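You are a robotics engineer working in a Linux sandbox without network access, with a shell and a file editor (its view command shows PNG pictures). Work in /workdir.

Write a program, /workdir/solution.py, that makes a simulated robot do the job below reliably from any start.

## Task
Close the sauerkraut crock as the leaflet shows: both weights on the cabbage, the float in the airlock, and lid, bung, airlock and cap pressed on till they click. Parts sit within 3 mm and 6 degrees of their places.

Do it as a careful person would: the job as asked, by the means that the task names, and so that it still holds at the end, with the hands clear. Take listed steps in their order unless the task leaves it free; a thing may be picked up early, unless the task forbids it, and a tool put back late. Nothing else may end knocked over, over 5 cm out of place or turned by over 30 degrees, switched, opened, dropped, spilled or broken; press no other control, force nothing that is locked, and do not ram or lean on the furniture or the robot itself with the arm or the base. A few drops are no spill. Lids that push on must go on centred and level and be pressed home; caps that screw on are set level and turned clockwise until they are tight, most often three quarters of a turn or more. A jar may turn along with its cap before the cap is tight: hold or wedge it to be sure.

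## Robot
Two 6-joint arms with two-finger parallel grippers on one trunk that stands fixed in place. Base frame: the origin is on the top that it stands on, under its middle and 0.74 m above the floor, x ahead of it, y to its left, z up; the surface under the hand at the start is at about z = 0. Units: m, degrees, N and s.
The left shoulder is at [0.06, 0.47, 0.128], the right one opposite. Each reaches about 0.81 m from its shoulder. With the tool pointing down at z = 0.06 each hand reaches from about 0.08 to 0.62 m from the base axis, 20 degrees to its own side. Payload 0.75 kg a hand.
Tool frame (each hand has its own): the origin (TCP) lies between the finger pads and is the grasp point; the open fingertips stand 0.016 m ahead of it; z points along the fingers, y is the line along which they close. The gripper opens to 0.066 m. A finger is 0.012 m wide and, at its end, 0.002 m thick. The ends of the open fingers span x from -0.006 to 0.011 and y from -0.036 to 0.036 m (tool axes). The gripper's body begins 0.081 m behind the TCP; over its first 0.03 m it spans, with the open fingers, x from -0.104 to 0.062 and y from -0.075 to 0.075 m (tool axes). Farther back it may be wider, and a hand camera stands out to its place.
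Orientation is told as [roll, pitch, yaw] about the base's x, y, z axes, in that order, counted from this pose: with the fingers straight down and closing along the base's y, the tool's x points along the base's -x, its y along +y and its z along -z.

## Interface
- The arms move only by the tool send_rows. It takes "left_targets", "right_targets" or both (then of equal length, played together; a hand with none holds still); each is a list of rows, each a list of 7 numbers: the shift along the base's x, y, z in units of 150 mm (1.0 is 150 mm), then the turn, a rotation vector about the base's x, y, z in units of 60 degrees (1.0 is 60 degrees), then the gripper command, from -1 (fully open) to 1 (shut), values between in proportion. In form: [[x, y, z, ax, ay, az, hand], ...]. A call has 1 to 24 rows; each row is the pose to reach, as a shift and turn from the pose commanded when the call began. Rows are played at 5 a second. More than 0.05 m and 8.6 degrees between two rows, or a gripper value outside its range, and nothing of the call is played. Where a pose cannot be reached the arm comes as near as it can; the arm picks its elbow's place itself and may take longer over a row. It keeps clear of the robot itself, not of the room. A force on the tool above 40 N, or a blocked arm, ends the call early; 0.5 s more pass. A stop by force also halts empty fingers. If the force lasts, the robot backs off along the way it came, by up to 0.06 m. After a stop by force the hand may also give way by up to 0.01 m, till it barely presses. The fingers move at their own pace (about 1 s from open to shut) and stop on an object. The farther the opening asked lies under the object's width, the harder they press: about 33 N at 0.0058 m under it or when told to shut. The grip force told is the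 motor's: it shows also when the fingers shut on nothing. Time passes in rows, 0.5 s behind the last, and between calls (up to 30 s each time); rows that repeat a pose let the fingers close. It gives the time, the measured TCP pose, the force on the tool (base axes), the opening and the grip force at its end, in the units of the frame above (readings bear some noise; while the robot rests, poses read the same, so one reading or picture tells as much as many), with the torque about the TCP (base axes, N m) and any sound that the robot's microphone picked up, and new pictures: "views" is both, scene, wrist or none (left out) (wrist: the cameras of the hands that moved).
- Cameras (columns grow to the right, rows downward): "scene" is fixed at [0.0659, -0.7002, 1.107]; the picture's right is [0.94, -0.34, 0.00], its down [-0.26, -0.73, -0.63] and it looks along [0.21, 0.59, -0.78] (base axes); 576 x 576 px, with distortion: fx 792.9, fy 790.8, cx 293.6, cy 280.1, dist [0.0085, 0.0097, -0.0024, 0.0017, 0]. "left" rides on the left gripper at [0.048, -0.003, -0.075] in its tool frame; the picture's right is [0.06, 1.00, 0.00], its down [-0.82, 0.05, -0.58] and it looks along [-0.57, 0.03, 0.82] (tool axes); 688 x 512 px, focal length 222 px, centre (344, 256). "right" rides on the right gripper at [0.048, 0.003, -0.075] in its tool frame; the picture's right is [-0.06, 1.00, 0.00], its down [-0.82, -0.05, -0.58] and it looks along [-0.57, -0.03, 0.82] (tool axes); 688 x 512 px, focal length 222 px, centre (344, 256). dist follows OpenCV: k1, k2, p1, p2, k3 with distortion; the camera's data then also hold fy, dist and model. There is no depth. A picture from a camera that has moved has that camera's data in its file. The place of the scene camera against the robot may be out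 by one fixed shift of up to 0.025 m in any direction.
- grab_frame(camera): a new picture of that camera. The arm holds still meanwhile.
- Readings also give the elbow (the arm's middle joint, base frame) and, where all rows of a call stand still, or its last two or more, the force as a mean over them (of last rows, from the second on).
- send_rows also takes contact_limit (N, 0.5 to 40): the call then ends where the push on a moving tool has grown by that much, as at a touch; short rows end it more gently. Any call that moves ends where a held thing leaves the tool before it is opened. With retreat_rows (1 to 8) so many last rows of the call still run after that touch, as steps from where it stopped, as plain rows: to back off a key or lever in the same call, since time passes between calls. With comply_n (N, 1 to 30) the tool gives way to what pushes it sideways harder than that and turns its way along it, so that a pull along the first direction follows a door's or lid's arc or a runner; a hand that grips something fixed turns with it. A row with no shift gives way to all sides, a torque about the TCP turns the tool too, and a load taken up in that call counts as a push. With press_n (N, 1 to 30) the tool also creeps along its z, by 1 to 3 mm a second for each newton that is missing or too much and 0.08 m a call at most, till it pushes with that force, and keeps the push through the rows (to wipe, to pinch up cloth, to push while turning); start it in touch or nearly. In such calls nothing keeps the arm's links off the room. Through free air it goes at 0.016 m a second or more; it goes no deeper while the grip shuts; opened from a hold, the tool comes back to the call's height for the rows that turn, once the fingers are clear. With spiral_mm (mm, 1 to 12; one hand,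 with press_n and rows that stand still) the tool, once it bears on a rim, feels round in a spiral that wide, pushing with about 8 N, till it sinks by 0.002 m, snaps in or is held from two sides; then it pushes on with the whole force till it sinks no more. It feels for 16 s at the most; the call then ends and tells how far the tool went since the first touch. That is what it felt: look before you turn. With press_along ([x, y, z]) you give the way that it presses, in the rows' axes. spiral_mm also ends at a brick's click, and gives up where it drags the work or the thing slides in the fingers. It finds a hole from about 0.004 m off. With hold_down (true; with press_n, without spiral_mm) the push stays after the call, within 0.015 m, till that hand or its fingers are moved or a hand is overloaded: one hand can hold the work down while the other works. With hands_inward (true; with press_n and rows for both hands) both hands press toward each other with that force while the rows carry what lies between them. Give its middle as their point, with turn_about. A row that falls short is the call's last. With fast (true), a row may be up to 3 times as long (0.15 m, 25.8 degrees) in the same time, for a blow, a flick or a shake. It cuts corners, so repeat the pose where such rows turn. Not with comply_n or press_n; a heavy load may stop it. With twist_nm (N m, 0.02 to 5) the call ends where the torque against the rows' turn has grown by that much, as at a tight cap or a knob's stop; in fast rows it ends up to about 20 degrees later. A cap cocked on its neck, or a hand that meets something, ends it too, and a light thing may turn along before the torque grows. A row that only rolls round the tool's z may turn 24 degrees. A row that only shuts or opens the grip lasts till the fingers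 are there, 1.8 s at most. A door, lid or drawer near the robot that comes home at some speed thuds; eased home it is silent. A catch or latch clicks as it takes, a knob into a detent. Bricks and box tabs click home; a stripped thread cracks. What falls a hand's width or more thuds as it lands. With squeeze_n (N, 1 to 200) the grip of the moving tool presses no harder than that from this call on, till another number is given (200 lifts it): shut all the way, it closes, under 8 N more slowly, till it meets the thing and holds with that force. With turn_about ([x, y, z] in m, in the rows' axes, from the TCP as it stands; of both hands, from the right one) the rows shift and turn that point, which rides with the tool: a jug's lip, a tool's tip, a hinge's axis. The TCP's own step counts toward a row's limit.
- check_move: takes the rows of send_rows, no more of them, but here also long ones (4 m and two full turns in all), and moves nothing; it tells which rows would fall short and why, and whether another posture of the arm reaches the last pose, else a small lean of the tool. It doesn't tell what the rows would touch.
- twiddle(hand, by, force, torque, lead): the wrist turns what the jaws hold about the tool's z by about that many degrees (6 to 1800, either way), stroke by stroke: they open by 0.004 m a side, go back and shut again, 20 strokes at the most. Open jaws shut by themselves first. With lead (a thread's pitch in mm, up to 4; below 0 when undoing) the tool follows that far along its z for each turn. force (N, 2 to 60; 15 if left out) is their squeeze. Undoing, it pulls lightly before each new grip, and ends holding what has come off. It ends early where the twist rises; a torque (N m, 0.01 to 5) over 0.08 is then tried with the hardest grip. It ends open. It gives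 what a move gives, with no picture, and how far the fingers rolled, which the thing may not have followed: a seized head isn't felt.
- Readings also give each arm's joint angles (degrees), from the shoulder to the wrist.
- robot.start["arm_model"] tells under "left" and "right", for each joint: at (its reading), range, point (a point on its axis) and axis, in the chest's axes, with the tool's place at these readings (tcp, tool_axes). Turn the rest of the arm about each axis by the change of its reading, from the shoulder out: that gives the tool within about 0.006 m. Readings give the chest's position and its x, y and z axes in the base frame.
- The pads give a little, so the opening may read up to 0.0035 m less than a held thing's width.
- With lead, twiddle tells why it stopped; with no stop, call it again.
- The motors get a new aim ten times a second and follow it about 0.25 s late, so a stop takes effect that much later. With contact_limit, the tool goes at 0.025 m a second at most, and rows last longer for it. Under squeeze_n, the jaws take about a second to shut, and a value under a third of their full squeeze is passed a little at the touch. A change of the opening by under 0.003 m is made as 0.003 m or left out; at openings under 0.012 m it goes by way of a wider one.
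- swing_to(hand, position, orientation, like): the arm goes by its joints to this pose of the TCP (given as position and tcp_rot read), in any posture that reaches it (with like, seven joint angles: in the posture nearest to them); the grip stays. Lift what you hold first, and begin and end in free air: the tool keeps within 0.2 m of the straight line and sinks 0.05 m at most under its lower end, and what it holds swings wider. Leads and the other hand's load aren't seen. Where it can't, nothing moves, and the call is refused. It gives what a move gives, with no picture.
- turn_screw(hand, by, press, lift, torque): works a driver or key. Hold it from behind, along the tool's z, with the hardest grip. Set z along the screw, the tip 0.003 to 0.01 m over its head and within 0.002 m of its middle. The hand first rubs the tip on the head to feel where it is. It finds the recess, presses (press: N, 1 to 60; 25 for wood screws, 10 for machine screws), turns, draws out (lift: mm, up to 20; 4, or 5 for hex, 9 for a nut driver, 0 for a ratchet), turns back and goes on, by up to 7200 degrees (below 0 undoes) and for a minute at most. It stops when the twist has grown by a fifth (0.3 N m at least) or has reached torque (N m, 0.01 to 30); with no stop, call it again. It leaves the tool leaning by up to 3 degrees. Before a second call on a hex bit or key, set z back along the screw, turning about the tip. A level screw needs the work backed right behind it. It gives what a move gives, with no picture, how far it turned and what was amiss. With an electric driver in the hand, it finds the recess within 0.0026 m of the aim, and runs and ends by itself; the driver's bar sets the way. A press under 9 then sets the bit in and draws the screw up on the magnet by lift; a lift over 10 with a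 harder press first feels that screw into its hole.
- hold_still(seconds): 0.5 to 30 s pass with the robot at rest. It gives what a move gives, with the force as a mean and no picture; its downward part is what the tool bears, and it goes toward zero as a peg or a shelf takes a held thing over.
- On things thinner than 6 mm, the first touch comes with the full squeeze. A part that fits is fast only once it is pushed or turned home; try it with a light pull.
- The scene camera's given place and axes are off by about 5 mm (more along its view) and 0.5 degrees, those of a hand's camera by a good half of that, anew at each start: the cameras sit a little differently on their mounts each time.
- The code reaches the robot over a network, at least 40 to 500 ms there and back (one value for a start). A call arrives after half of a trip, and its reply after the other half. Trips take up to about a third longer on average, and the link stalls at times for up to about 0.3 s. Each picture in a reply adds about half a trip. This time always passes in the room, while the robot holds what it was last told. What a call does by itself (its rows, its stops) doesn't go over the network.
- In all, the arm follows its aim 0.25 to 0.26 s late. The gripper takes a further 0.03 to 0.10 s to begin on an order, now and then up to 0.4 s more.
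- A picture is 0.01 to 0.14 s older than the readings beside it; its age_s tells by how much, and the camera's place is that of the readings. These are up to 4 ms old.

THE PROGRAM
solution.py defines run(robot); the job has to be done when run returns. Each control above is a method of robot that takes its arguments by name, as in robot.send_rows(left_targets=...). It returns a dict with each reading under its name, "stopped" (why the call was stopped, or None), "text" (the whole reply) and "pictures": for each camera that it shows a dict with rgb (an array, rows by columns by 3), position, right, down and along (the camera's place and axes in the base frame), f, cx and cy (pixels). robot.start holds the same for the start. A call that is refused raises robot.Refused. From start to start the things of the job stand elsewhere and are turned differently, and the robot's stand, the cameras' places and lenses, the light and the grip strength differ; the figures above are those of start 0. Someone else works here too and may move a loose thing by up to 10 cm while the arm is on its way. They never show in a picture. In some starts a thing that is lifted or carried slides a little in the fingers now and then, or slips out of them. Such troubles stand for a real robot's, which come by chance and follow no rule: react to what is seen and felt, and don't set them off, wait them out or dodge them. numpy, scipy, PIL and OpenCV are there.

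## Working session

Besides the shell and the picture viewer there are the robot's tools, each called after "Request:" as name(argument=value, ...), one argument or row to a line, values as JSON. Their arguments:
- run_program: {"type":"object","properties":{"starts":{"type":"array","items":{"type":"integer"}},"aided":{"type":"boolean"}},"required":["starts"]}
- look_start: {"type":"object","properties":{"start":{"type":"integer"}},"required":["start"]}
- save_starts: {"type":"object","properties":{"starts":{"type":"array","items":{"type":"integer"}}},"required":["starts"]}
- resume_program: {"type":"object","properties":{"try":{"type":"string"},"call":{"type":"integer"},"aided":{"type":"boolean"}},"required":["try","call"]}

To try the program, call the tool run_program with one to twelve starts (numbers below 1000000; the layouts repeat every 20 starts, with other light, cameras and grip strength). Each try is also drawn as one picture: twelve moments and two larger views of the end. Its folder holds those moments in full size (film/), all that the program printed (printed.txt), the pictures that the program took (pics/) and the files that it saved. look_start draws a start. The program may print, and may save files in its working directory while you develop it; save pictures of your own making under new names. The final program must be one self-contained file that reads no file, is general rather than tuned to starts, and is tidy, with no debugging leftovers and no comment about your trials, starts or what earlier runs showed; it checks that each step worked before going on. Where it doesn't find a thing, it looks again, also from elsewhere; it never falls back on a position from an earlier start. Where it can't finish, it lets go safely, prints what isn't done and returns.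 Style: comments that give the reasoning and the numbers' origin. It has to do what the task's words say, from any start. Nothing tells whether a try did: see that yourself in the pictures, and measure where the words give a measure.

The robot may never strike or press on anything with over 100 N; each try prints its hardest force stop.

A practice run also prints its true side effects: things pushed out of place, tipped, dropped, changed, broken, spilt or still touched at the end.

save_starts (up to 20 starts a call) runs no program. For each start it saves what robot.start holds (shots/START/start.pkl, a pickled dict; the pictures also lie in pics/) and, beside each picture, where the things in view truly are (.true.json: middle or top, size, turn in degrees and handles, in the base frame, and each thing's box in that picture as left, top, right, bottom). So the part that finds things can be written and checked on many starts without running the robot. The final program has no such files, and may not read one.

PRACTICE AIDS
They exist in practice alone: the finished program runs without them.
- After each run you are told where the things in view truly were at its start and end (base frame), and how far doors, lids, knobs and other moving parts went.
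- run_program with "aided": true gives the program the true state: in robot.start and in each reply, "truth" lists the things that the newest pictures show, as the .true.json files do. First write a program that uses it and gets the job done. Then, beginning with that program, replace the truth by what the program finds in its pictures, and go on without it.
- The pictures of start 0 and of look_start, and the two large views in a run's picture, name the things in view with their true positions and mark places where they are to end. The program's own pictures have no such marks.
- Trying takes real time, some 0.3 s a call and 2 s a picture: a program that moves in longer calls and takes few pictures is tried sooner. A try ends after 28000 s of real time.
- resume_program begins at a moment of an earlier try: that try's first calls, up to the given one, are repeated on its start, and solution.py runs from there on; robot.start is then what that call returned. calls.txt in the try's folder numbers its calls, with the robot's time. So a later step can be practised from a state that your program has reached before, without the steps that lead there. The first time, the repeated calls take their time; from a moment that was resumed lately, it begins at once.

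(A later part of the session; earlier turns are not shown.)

View /workdir/tmp/m.png

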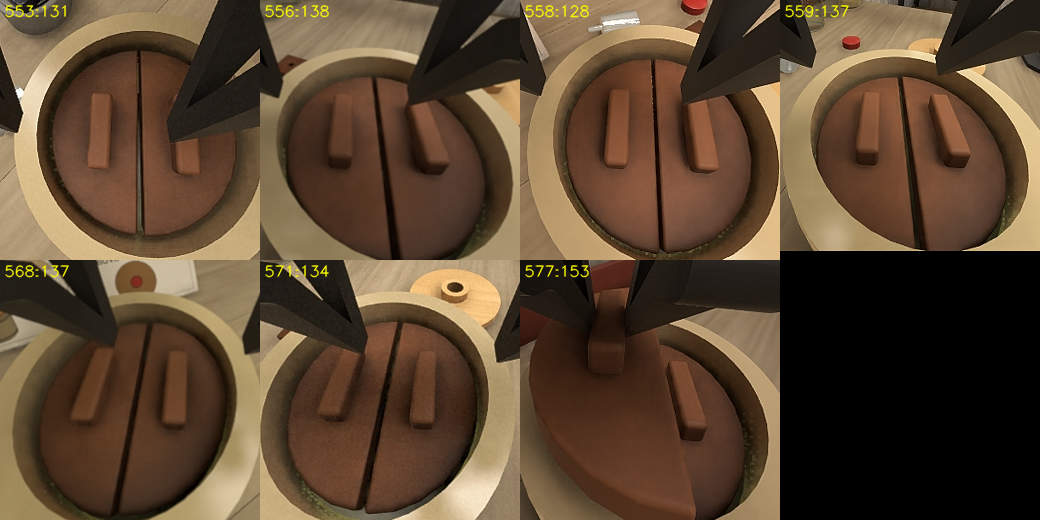

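View /workdir/tmp/m3.png

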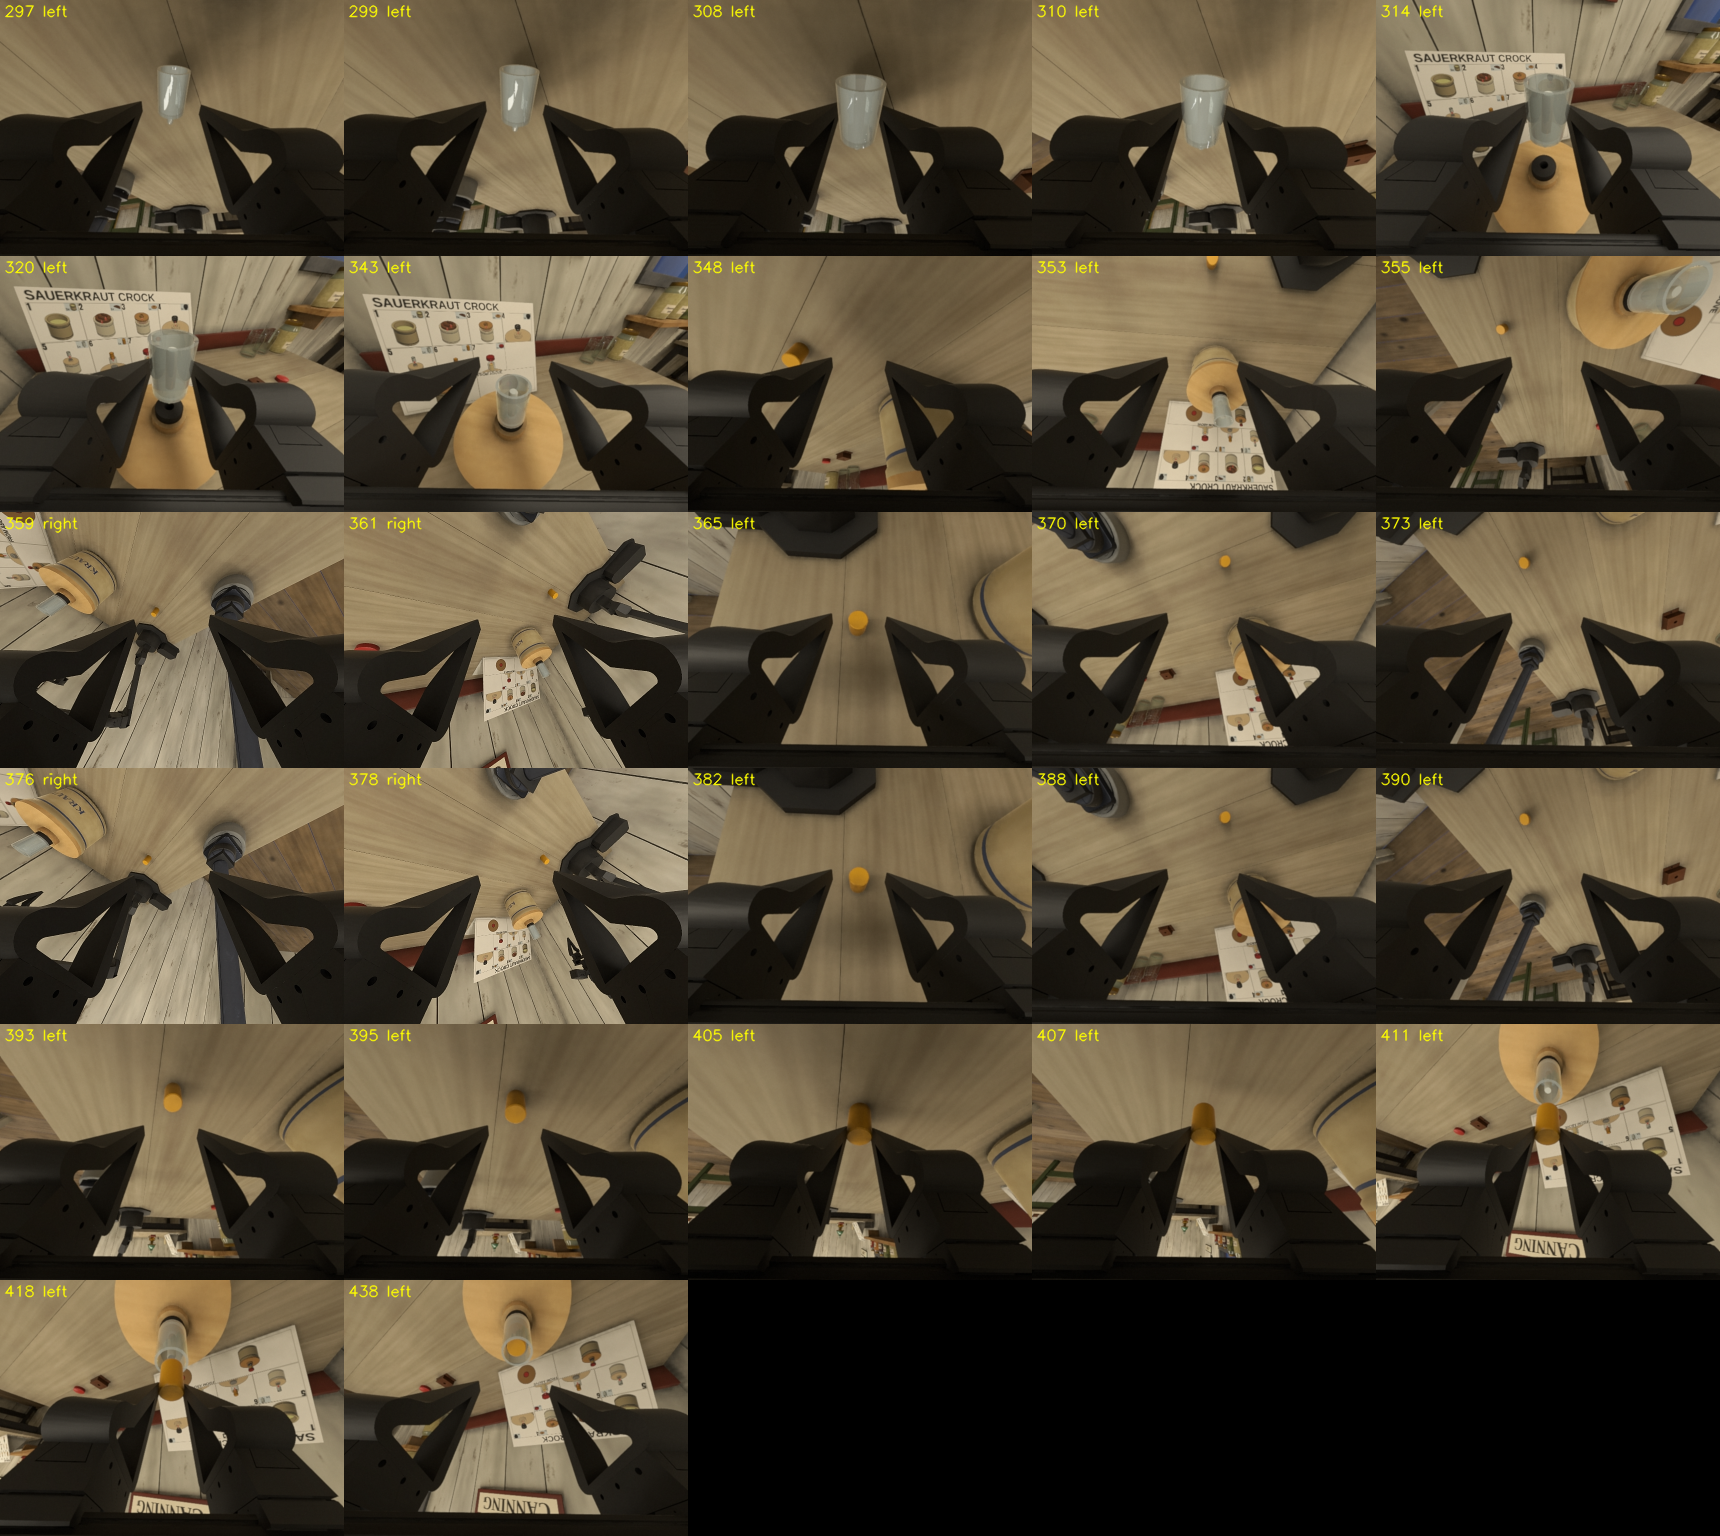

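```bash
sed -n 520,1010p /workdir/solution.py
```

```text
        held = (aside < self.gap / 2 + 2 * MM) & (depth < 0.14)
        framed = (depth > 0.02) & (abs(pixels - self.centre) < self.centre - 3).all(1)
        keep = framed & (held | ~self.sample(self.masked, pixels, True))
        if others is not None:
            keep[keep] = ~self.hidden(carry(pose, points[keep]), [(shape, pose), *others])
        along = self.project(points + steps * 0.01, pose)[0] - pixels
        return points[keep], pixels[keep], along[keep] * 100

    def in_sight(self, shape, pose, others):
        """The length of a thing's edges that shows, in pixels."""
        return norm(self.visible_edges(shape, pose, others)[2], axis=1).sum()

    def profiles(self, pixels, tangents, reach):
        """Offsets across each edge, half a pixel apart, and the colour contrast at each."""
        normals = tangents[:, ::-1] * [-1, 1]
        offsets = np.arange(-reach - 3, reach + 3.1, 0.5)
        total = 0
        for along in (-1, 0, 1):
            at = (pixels + along * tangents)[:, None] + offsets[:, None] * normals[:, None]
            total = total + cv2.remap(self.rgb, at.astype(np.float32), None, cv2.INTER_LINEAR,
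                                      borderMode=cv2.BORDER_REPLICATE).astype(np.float32)
        return offsets, norm(ndimage.gaussian_filter1d(total / 3, 1.2, axis=1, order=1), axis=2) * 2

    def nearest_edges(self, pixels, tangents, reach):
        """Offset to the best edge across each model point, and whether it stands out of the grain."""
        offsets, contrast = self.profiles(pixels, tangents, reach)
        middle = contrast[:, 1:-1]
        peak = (middle >= contrast[:, 2:]) & (middle > contrast[:, :-2]) & (abs(offsets[1:-1]) <= reach)
        merit = np.minimum(middle, 25) * peak * np.exp(-0.5 * (offsets[1:-1] / (0.6 * reach)) ** 2)
        best, rows = merit.argmax(1) + 1, np.arange(len(pixels))
        before, top, after = (contrast[rows, best + k] for k in (-1, 0, 1))
        vertex = 0.25 * (before - after) / np.minimum(before - 2 * top + after, -1e-6)
        return offsets[best] + np.clip(vertex, -0.5, 0.5), (top > 5) & peak[rows, best - 1]

    def best_slide(self, pixels, tangents, reach):
        """The shift of the whole model that lays it on the most contrast, as offsets across its edges."""
        offsets, contrast = self.profiles(pixels, tangents, reach)
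        contrast = ndimage.gaussian_filter1d(np.minimum(contrast, 15), 1.5, axis=1)
        grid = np.arange(-reach, reach + 0.1, 1.0)
        slides = np.stack(np.meshgrid(grid, grid), -1).reshape(-1, 2)
        slides = slides[norm(slides, axis=1) <= reach]
        across = slides @ (tangents[:, ::-1] * [-1, 1]).T
        merit = contrast[np.arange(len(pixels)), np.rint((across - offsets[0]) * 2).astype(int)].mean(1)
        return across[(merit * (1 - 0.15 * (norm(slides, axis=1) / reach) ** 2)).argmax()]


def belief(pose, frame, shifts, turns):
    """Information matrix, in the part's frame, for these spreads along the axes of another frame."""
    local = inv(frame) @ pose
    change = np.kron(np.eye(2), local[:3, :3])
    change[:3, 3:] = np.cross(local[:3, 3], local[:3, :3].T).T
    return change.T @ np.diag(1 / np.r_[np.ones(3) * shifts, np.ones(3) * turns] ** 2) @ change


VAGUE = belief(np.eye(4), np.eye(4), 0.02, 10 * DEG)


def fit(view, shape, guess, prior, others=(), slide=0):
    """The pose near the guess at which the shape's edges lie on the picture's; None if out of sight.

    slide is how many pixels the guess may be off.  others are the things that may hide the shape."""
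    pose = guess
    for reach in ([slide] if slide else []) + [5, 3.5, 2.5, 2]:
        points, pixels, steps = view.visible_edges(shape, pose, others)
        if len(points) < 12:
            return None
        spacing = norm(steps, axis=1) + 1e-9
        tangents = steps / spacing[:, None]
        if slide:
            offsets, found = view.best_slide(pixels, tangents, int(reach)), np.ones(len(points), bool)
            slide, reach = 0, 1000
        else:
            offsets, found = view.nearest_edges(pixels, tangents, reach)
        normals = tangents[:, ::-1] * [-1, 1]
        targets = pixels + offsets[:, None] * normals
        # An edge is placed to about 0.4 px; points under 3 px apart share that error.
        share = np.minimum(spacing / 3, 1)
        for _ in range(3):
            pixels, depth = view.project(points, pose)
            misses = ((pixels - targets) * normals).sum(1)
            pull = np.c_[normals * view.focal, -(normals * (pixels - view.centre)).sum(1)] / depth[:, None]
            pull = pull @ view.pose[:3, :3].T @ pose[:3, :3]
            rows = np.c_[pull, np.cross(points, pull) * [1, 1, not shape.round]]
            weights = found * share / 0.4**2 / (1 + (misses / (reach / 4)) ** 2)
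            information = rows.T @ (rows * weights[:, None])
            gradient = rows.T @ (weights * misses)
            unbiased = pose @ from_twist(-np.linalg.solve(information + VAGUE, gradient))
            pose = pose @ from_twist(-np.linalg.solve(information + prior,
                                                      gradient + prior @ to_twist(inv(guess) @ pose)))
    return Fit(pose, unbiased, information, np.average(found & (abs(misses) < 1), weights=share), share.sum())


def painted(view, shape, pose):
    """Where a part's own colour should show.  For the crock that is the cabbage seen through its mouth."""
    if shape is CROCK:
        mouth, cabbage = (view.silhouette([arc(64 * MM, height)[0]], pose) for height in (RIM, CABBAGE))
        return mouth & cabbage & ~view.masked
    return view.silhouette(shape.pieces, pose) & ~view.masked


def centred(view, shape, pose, pixel, height):
    """The pose slid sideways until the middle of what shows of it, at about this height, is at the pixel."""
    moments = cv2.moments(painted(view, shape, pose).astype(np.uint8))
    if not moments["m00"]:
        return pose
    middle = np.array([moments["m10"], moments["m01"]]) / moments["m00"]
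    return shift((view.on_level(pixel, height) - view.on_level(middle, height)) * [1, 1, 0]) @ pose


def stem_evidence(view, pose):
    """Pale points less other points where the airlock's stem would stick out, if it lay at this pose."""
    pixels = view.project(np.outer(np.arange(4, 19) * MM, Z), pose)[0]
    covered = cv2.dilate(view.silhouette(CUP.pieces[:1], pose).astype(np.uint8), np.ones((5, 5))) > 0
    free = ~view.sample(covered | view.masked, pixels, True)
    return (2 * view.sample(view.coloured(CUP.colour), pixels, False) - 1)[free].sum()


def overlap(first, second):
    return np.count_nonzero(first & second) / max(np.count_nonzero(first | second), 1)


def on_table(points):
    """Within the arms' reach and ahead of the robot."""
    return (points[..., 0] > -0.02) & (points[..., 0] < 0.85) & (abs(points[..., 1]) < 0.66)


def detect(view, shape, rests, others, slack):
    """The parts of this shape that the picture shows, as (merit, Fit), the best first.

    slack is how far the camera may be from its calibrated pose, as (shift, turn)."""
    # Side by side the two weights make one patch of colour, so the one that is known is left out of it.
    whole, view = view, copy.copy(view)
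    for pose in [pose for other, pose in others if other is shape]:
        view.masked = view.masked | view.silhouette(shape.pieces, pose)
    mask = view.coloured(shape.colour)
    if shape is CROCK:
        mask |= view.coloured(WEIGHT.colour)  # the weights may cover the cabbage
    mask = cv2.morphologyEx(mask.astype(np.uint8), cv2.MORPH_CLOSE, np.ones((3, 3)))
    _, labels, stats, centroids = cv2.connectedComponentsWithStats(mask)
    finds = []
    for label in np.flatnonzero(stats[1:, cv2.CC_STAT_AREA] > 50) + 1:
        blob = ndimage.binary_fill_holes(labels == label) if shape in (LID, CUP, BUNG) else labels == label
        tries = []
        for rest in rests:
            height = (RIM + CABBAGE) / 2 if shape is CROCK else carry(rest, shape.middle)[2]
            place = view.on_level(centroids[label], height) * [1, 1, 0]
            if not on_table(place) or norm(place - view.pose[:3, 3]) > 0.62:
                continue
            if not 0.3 < blob.sum() / max(painted(view, shape, shift(place) @ rest).sum(), 1) < 2:
                continue
            yaws = [0] if shape.round and abs(rest[2, 2]) > 0.99 else np.arange(0, 360, 12) * DEG
            poses = [centred(view, shape, pose, centroids[label], height)
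                     for pose in shift(place) @ turn(2, yaws) @ rest]
            merits = np.array([overlap(blob, painted(view, shape, pose)) for pose in poses])
            # The best turn and its opposite: an outline hardly tells them apart.
            tries += [poses[(merits.argmax() + k) % len(yaws)] for k in {0, len(yaws) // 2}
                      if merits.max() > 0.4]
        results = []
        for guess in tries:
            prior = belief(guess, shift(carry(guess, shape.middle)), (0.03, 0.03, slack[0]), (slack[1], slack[1], 0.3))
            result = fit(whole, shape, guess, prior, others, slide=4 + 0.2 * np.sqrt(blob.sum()))
            if result and result.seen > 12:
                match = overlap(blob, painted(view, shape, result.pose))
                if match > 0.62 and result.support > 0.5:
                    results.append((match + result.support, result))
        if results:
            finds.append(max(results, key=lambda each: each[0]))
    return sorted(finds, key=lambda each: -each[0])


# ---------------------------------------------------------------------------
# What is known of the room.  The readings are off by degrees, mostly through
# fixed zero errors of the joints, so these errors and the parts' places are
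# solved for together, from all sightings at once.
# ---------------------------------------------------------------------------
# Spreads of an arm's unknowns: six joint zeros, the camera's seat, the shoulder's place.
ARM_SPREAD = np.r_[np.array([0.6, 0.6, 0.6, 3, 3, 3]) * DEG, [1.5 * MM] * 3, [0.4 * DEG] * 3, [2 * MM] * 3]
UNKNOWNS = {"left": np.arange(15), "right": np.arange(15, 30)}
# What that model leaves unexplained in a sighting.
SIGHTING_FLOOR = np.diag(np.repeat([0.3 * MM, 0.1 * DEG], 3) ** 2)
# Pixels by which blur moves a whole outline in or out, so that the part seems nearer or farther.
BLUR = 0.3
# How far a part may be from where it was found or put: (shifts, turns) along the base's axes.
FOUND = ((0.03, 0.03, 0.3 * MM), (0.2 * DEG, 0.2 * DEG, 20 * DEG))
NUDGED = ((4 * MM, 4 * MM, 0.3 * MM), (0.2 * DEG, 0.2 * DEG, 5 * DEG))
ASKEW = ((4 * MM, 4 * MM, 6 * MM), (6 * DEG, 6 * DEG, 6 * DEG))
# Share of a model's edge points that have to lie on edges of the picture.
GOOD_SUPPORT = 0.6
CELL = 0.01
TABLE = np.moveaxis(np.mgrid[-0.1:0.9:CELL, -0.75:0.75:CELL, 0:1], 0, -1)[:, :, 0]
# The arms' stands reach this far to the sides; beyond them there may be a wall.
SIDE_ROOM = 0.585
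LEVELS = np.arange(CELL / 2, 0.4, CELL)
JAR_HEIGHT = 0.17  # of the tallest glass on the table
# How much the table's shades vary with its grain and the light.
SHADE_SPREAD = np.array([0.03, 0.05, 0.4])


def convincing(result):
    return result is not None and result.seen > 12 and result.support > GOOD_SUPPORT


class Part:
    """A thing of the job, with the sightings of it since it last moved."""

    def __init__(self, shape, pose, spread):
        self.shape = shape
        self.restart(pose, spread)

    def restart(self, pose, spread):
        self.pose = self.anchor = pose
        self.level = spread is not ASKEW  # whether it is known to lie flat
        self.prior = belief(pose, shift(self.middle), *spread)
        self.sightings = []

    @property
    def middle(self):
        return carry(self.pose, self.shape.middle)


class World:
    def __init__(self):
        self.parts = []
        self.past = []  # earlier places of parts, whose sightings still calibrate the arms
        self.errors = np.zeros(30)
        self.covariance = np.diag(np.tile(ARM_SPREAD, 2) ** 2)
        self.seat = dict(CAMERA_MOUNT)  # each camera against its own fingers
        self.seat_support = dict.fromkeys(SIDES, 0.0)
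        self.tints = {side: [] for side in SIDES}
        self.cell_shades = {}  # for each view that went into the map
        self.bare = np.zeros(TABLE.shape[:2], bool)
        self.room = np.ones(self.bare.shape + LEVELS.shape)
        self.walls = -SIDE_ROOM, SIDE_ROOM

    def flange(self, side, q):
        errors = self.errors[UNKNOWNS[side]]
        return shift(errors[12:]) @ forward(side, q + errors[:6])

    def camera(self, side, q):
        return self.flange(side, q) @ from_twist(self.errors[UNKNOWNS[side]][6:12]) @ self.seat[side]

    def tool(self, side, q):
        """Where the fingers' frame truly is at these readings."""
        return self.camera(side, q) @ inv(self.seat[side])

    def joints(self, side, tool):
        """The readings at which the fingers' frame is at these poses, and the arm's span there."""
        errors = self.errors[UNKNOWNS[side]]
        q, span = inverse(side, shift(-errors[12:]) @ tool @ inv(from_twist(errors[6:12])), FULL_REACH - 0.02)
        return q - errors[:6], span

    def balls(self, side, q, gap):
        return arm_balls(side, q + self.errors[UNKNOWNS[side]][:6], gap)

    def levers(self, side, q, pose):
        """How each of the arm's unknowns moves what it sees at this pose, in that pose's axes."""
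        point, flange = pose[..., :3, 3], self.flange(side, q)
        axes = flange[..., :3, :3]
        swung = np.cross(axes, (point - flange[..., :3, 3])[..., None], axis=-2)
        joints = jacobian(side, q + self.errors[UNKNOWNS[side]][:6], point)
        shifts = np.concatenate([joints[..., :3, :], axes, swung, np.eye(3) + 0 * axes], -1)
        turns = np.concatenate([joints[..., 3:, :], 0 * axes, axes, 0 * axes], -1)
        back = np.swapaxes(pose[..., :3, :3], -1, -2)
        return np.concatenate([back @ shifts, back @ turns], -2)

    def solve(self):
        """Least squares over all sightings, with less and less weight on those that disagree."""
        parts = self.parts + self.past
        own = 30 + np.arange(6 * len(parts)).reshape(-1, 6)
        for tolerance in (1e5, 1e3, 100, 25, 25):
            normal = np.zeros((30 + own.size,) * 2)
            gradient = np.r_[self.errors / np.tile(ARM_SPREAD, 2) ** 2, np.zeros(own.size)]
            normal[:30, :30] = np.diag(np.tile(ARM_SPREAD, 2) ** -2)
            for part, index in zip(parts, own):
                normal[np.ix_(index, index)] = part.prior
                gradient[index] = part.prior @ to_twist(inv(part.anchor) @ part.pose)
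            for side in SIDES:
                records = [(index, part.pose, *sighting[1:]) for part, index in zip(parts, own)
                           for sighting in part.sightings if sighting[0] == side]
                if not records:
                    continue
                index, pose, q, seen, weight = map(np.array, zip(*records))
                miss = to_twist(inv(pose) @ self.camera(side, q) @ seen)
                weight = weight / (1 + np.einsum("ni,nij,nj->n", miss, weight, miss) / tolerance)[:, None, None]
                rows = np.zeros((len(miss), 6, len(gradient)))
                rows[:, :, UNKNOWNS[side]] = self.levers(side, q, pose)
                rows[np.arange(len(miss))[:, None], np.arange(6), index] = -1
                weighted = (weight @ rows).reshape(-1, len(gradient))
                normal += rows.reshape(weighted.shape).T @ weighted
                gradient += weighted.T @ miss.ravel()
            self.covariance = inv(normal)
            step = -self.covariance @ gradient
            self.errors += step[:30]
            for part, index in zip(parts, own):
                part.pose = part.pose @ from_twist(step[index])

    def calibrated(self, side):
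        """Whether enough sightings agree: a whole look round tells the forearm's roll to about 0.03 degrees."""
        roll = UNKNOWNS[side][3]
        return np.sqrt(self.covariance[roll, roll]) < 0.08 * DEG

    def doubt(self, side, q, part):
        """Covariance of where the part should appear to this camera, in the part's axes."""
        index = np.r_[UNKNOWNS[side], 30 + 6 * self.parts.index(part) + np.arange(6)]
        rows = np.c_[self.levers(side, q, part.pose), -np.eye(6)]
        return rows @ self.covariance[np.ix_(index, index)] @ rows.T

    def add(self, part):
        self.parts.append(part)
        self.solve()
        return part

    def remove(self, part):
        """The part is in a hand now, or gone."""
        if len(part.sightings) > 1:
            self.past.append(copy.copy(part))
        self.parts.remove(part)
        self.solve()

    def move(self, part, pose, spread):
        self.remove(part)
        part.restart(pose, spread)
        self.add(part)

    def record(self, view, part, result):
        seen = inv(view.pose) @ result.unbiased
        ray = part.shape.middle - inv(seen)[:3, 3]
        farther = np.r_[ray * BLUR * norm(ray) / (view.focal * part.shape.radius), 0, 0, 0]
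        floor = SIGHTING_FLOOR + np.outer(farther, farther)
        weight = np.linalg.solve(np.eye(6) + result.information @ floor, result.information)
        part.sightings.append((view.side, view.q, seen, weight))

    def aim(self, view):
        view.pose, view.tool = self.camera(view.side, view.q), self.tool(view.side, view.q)
        if self.tints[view.side]:
            view.tint = np.median(self.tints[view.side], axis=0)

    def find_fingers(self, view):
        """Seat the camera against the open fingers; it may be off by up to 9 mm, most along its view."""
        self.aim(view)
        guesses = view.pose @ inv(CAMERA_MOUNT[view.side]) @ shift(
            np.array(list(itertools.product((-4, 0, 4), (-4, 0, 4), (-7, -2, 2, 7)))) * MM)
        results = [fit(view, Fingers(view.gap), guess, belief(guess, guess, 4 * MM, 0.3 * DEG), None, slide=8)
                   for guess in guesses]
        best = max(filter(None, results), key=lambda result: result.support, default=None)
        if best and best.support > max(0.8, self.seat_support[view.side]):
            self.seat[view.side], self.seat_support[view.side] = inv(best.pose) @ view.pose, best.support
        self.aim(view)

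    def learn_tint(self, view):
        """The table's colour: the commonest one in the space that the arms work in."""
        pixels, depth = view.project(TABLE[20:65, 25:125].reshape(-1, 3))
        pixels = pixels[(depth > 0) & ~view.sample(view.masked, pixels, True)]
        shades = view.shades()[0][tuple(np.rint(pixels).astype(int).T[::-1])]
        if len(shades) > 300:
            tint = np.median(shades, axis=0)
            for _ in range(4):
                tint = np.average(shades, 0, np.exp(-norm((shades - tint) / SHADE_SPREAD, axis=1) ** 2) + 1e-9)
            self.tints[view.side].append(tint)

    def things(self, view, but=None):
        """All that may hide a part in this view, as (shape, pose)."""
        return [(part.shape, part.pose) for part in self.parts if part is not but] + view.carried

    def track(self, view, part, spread=None):
        """Fit a part where it is believed to be, or within a further spread of that; None if it isn't there."""
        doubt = self.doubt(view.side, view.q, part) + 6 * SIGHTING_FLOOR
        if spread:
            doubt += inv(belief(part.pose, shift(part.middle), *spread))
        slide = 2.5 * np.sqrt(np.linalg.eigvalsh(doubt[:3, :3])[-1]) * view.focal / norm(part.middle - view.pose[:3, 3])
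        others = self.things(view, but=part)
        near = fit(view, part.shape, part.pose, inv(doubt), others, 3)
        far = fit(view, part.shape, part.pose, inv(doubt), others, min(slide, 25)) if slide > 5 else None
        # A shadow's border can pass for an edge, so a fit farther off has to be clearly better.
        if convincing(far) and not (convincing(near) and near.support > far.support - 0.05):
            return far
        return near if convincing(near) else None

    def update(self, view, parts):
        """Record those of the parts that show where they are believed to be, and return their fits."""
        results = {part: self.track(view, part) for part in parts}
        for part, result in results.items():
            if result:
                self.record(view, part, result)
        self.solve()
        self.aim(view)
        return results

    def check_stem(self, views, part):
        """But for its stem a lying airlock looks the same either way round.  Returns whether it had to be turned."""
        turned = end_for_end(part.pose, BARREL)
        wrong = sum(stem_evidence(view, turned) - stem_evidence(view, part.pose) for view in views) > 3
        if wrong:
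            part.restart(turned, NUDGED)
            self.solve()
        return wrong

    def discover(self, views, shape, rests, askew=False):
        """Places where these views show such a part, other than the known ones; the best attested first.

        Each is a list of (merit, view, Fit), again the best first."""
        finds = []
        for view in views:
            self.aim(view)
            tilt = np.sqrt(np.trace(self.covariance[np.ix_(*[UNKNOWNS[view.side][3:5]] * 2)]))
            slack = (0.012, 12 * DEG) if askew else (2 * MM + 0.2 * tilt, 0.5 * DEG + tilt)
            results = detect(view, shape, rests, self.things(view), slack)
            finds += [(merit, view, result) for merit, result in results]
        places = []
        for find in sorted(finds, key=lambda each: -each[0]):
            middle = carry(find[2].pose, shape.middle)
            if self.room_at(middle * [1, 1, 0]) < -shape.radius - CELL:
                continue  # a picture on the leaflet, say
            if middle[2] > CABBAGE and any(norm((part.middle - middle)[:2]) > CROCK.radius
                                           for part in self.parts if part.shape.name == CROCK.name):
                continue  # only the crock could hold it up so high
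            if any(part.shape.distance(carry(inv(part.pose), middle)) < -3 * MM
                   or (part.shape is shape and norm(part.middle - middle) < 0.025) for part in self.parts):
                continue
            for place in places:
                if norm(carry(place[0][2].pose, shape.middle) - middle) < 0.02 + 0.4 * shape.radius:
                    place.append(find)
                    break
            else:
                places.append([find])
        # A merit of 2 is a perfect match; look-alikes get about 1.3.
        return sorted(places, key=lambda place: -sum(max(merit - 1.3, 0.01) ** 2 for merit, _, _ in place))

    def map_table(self, views):
        """Work out the room over the table, from how often each of its cells shows the table's colour."""
        for view in views:
            self.aim(view)
            pixels = view.project(TABLE)[0]
            self.cell_shades[view] = view.sample(cv2.blur(view.shades()[0], (3, 3)), pixels, 0) - view.tint
        # The parts are left out of the earlier pictures too: one that is found late mustn't stay an obstacle.
        for view, shades in self.cell_shades.items():
            pixels, depth = view.project(TABLE)
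            covered = view.masked.copy()
            for shape, pose in self.things(view):
                covered |= view.silhouette(shape.pieces, pose)
            covered = cv2.dilate(covered.astype(np.uint8), np.ones((9, 9))) > 0
            shades[(depth < 0.05) | view.sample(covered, pixels, True)] = np.nan
        shades = np.ma.masked_invalid(list(self.cell_shades.values()))
        low, high = np.array(COLOURS["table"]).T
        share = ((shades > low) & (shades < high)).all(-1).mean(0).filled(np.nan)
        # Clear glass makes the table behind it a little greener and darker.
        red, green, light = np.moveaxis(np.ma.median(shades, axis=0).filled(0), -1, 0)
        glass = ndimage.binary_opening((green - red > 0.045) & (light < -0.2), np.ones((3, 3)))
        self.bare = (share > 0.3) & ~glass
        self.find_walls(shades)
        taken = ndimage.binary_opening((share <= 0.3) | glass, np.ones((2, 2)))
        patches = ndimage.label(taken)[0]
        # A tall thing hides much table behind it, so a small patch is a low thing (3 cm).
        # A large one is shaped like the leaflet: it rises 2 in 1 from the front, and its sides are nearly upright.
        large = taken & (np.bincount(patches.ravel())[patches] > 100)
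        large = ndimage.minimum_filter(ndimage.maximum_filter(large, 5), 5)
        heights = 0.03 * (taken | large) + ndimage.distance_transform_edt(large, sampling=(2 * CELL, 14 * CELL))
        heights = np.maximum(heights, JAR_HEIGHT * glass)
        solid = LEVELS < heights[..., None]
        if solid.any():
            outside, inside = (ndimage.distance_transform_edt(each) - 0.5 for each in (~solid, solid))
            self.room = np.where(solid, -inside, outside) * CELL

    def find_walls(self, shades):
        """A wall may have the table's colour, so one is assumed at each of the table's side edges.

        Such an edge shows as a step in the shades that all views agree on, all along the table."""
        steps = np.ma.median((shades[:, 30:65, 2:] - shades[:, 30:65, :-2]) / SHADE_SPREAD, axis=(0, 1))
        steps, places = norm(steps.filled(0), axis=1), TABLE[0, 1:-1, 1]
        edges = [out * places[np.argmax(steps * (out * places > SIDE_ROOM - 0.03))] for out in (-1, 1)]
        self.walls = np.maximum(edges, SIDE_ROOM) * [-1, 1]

    def room_at(self, points):
        """How far points are from the things that are no parts of the job."""
        index = np.moveaxis((points - TABLE[0, 0] - Z * LEVELS[0]) / CELL, -1, 0)
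        room = ndimage.map_coordinates(self.room, index.reshape(3, -1), order=1, mode="nearest")
        return room.reshape(index.shape[1:])


# ---------------------------------------------------------------------------
# Moving.
# ---------------------------------------------------------------------------
class Setback(Exception):
    """A step went wrong in a way that another attempt may mend."""


# The longest row: a little under the interface's 0.05 m and 8.6 degrees.
ROW = np.array([0.042, 7.2 * DEG])
ROW_UNITS = np.repeat([0.15, 60 * DEG], 3)
# N m for each radian that a joint is held back from its aim, from the torque readings under a push.
STIFFNESS = np.array([60, 230, 250, 22, 80, 12])
```

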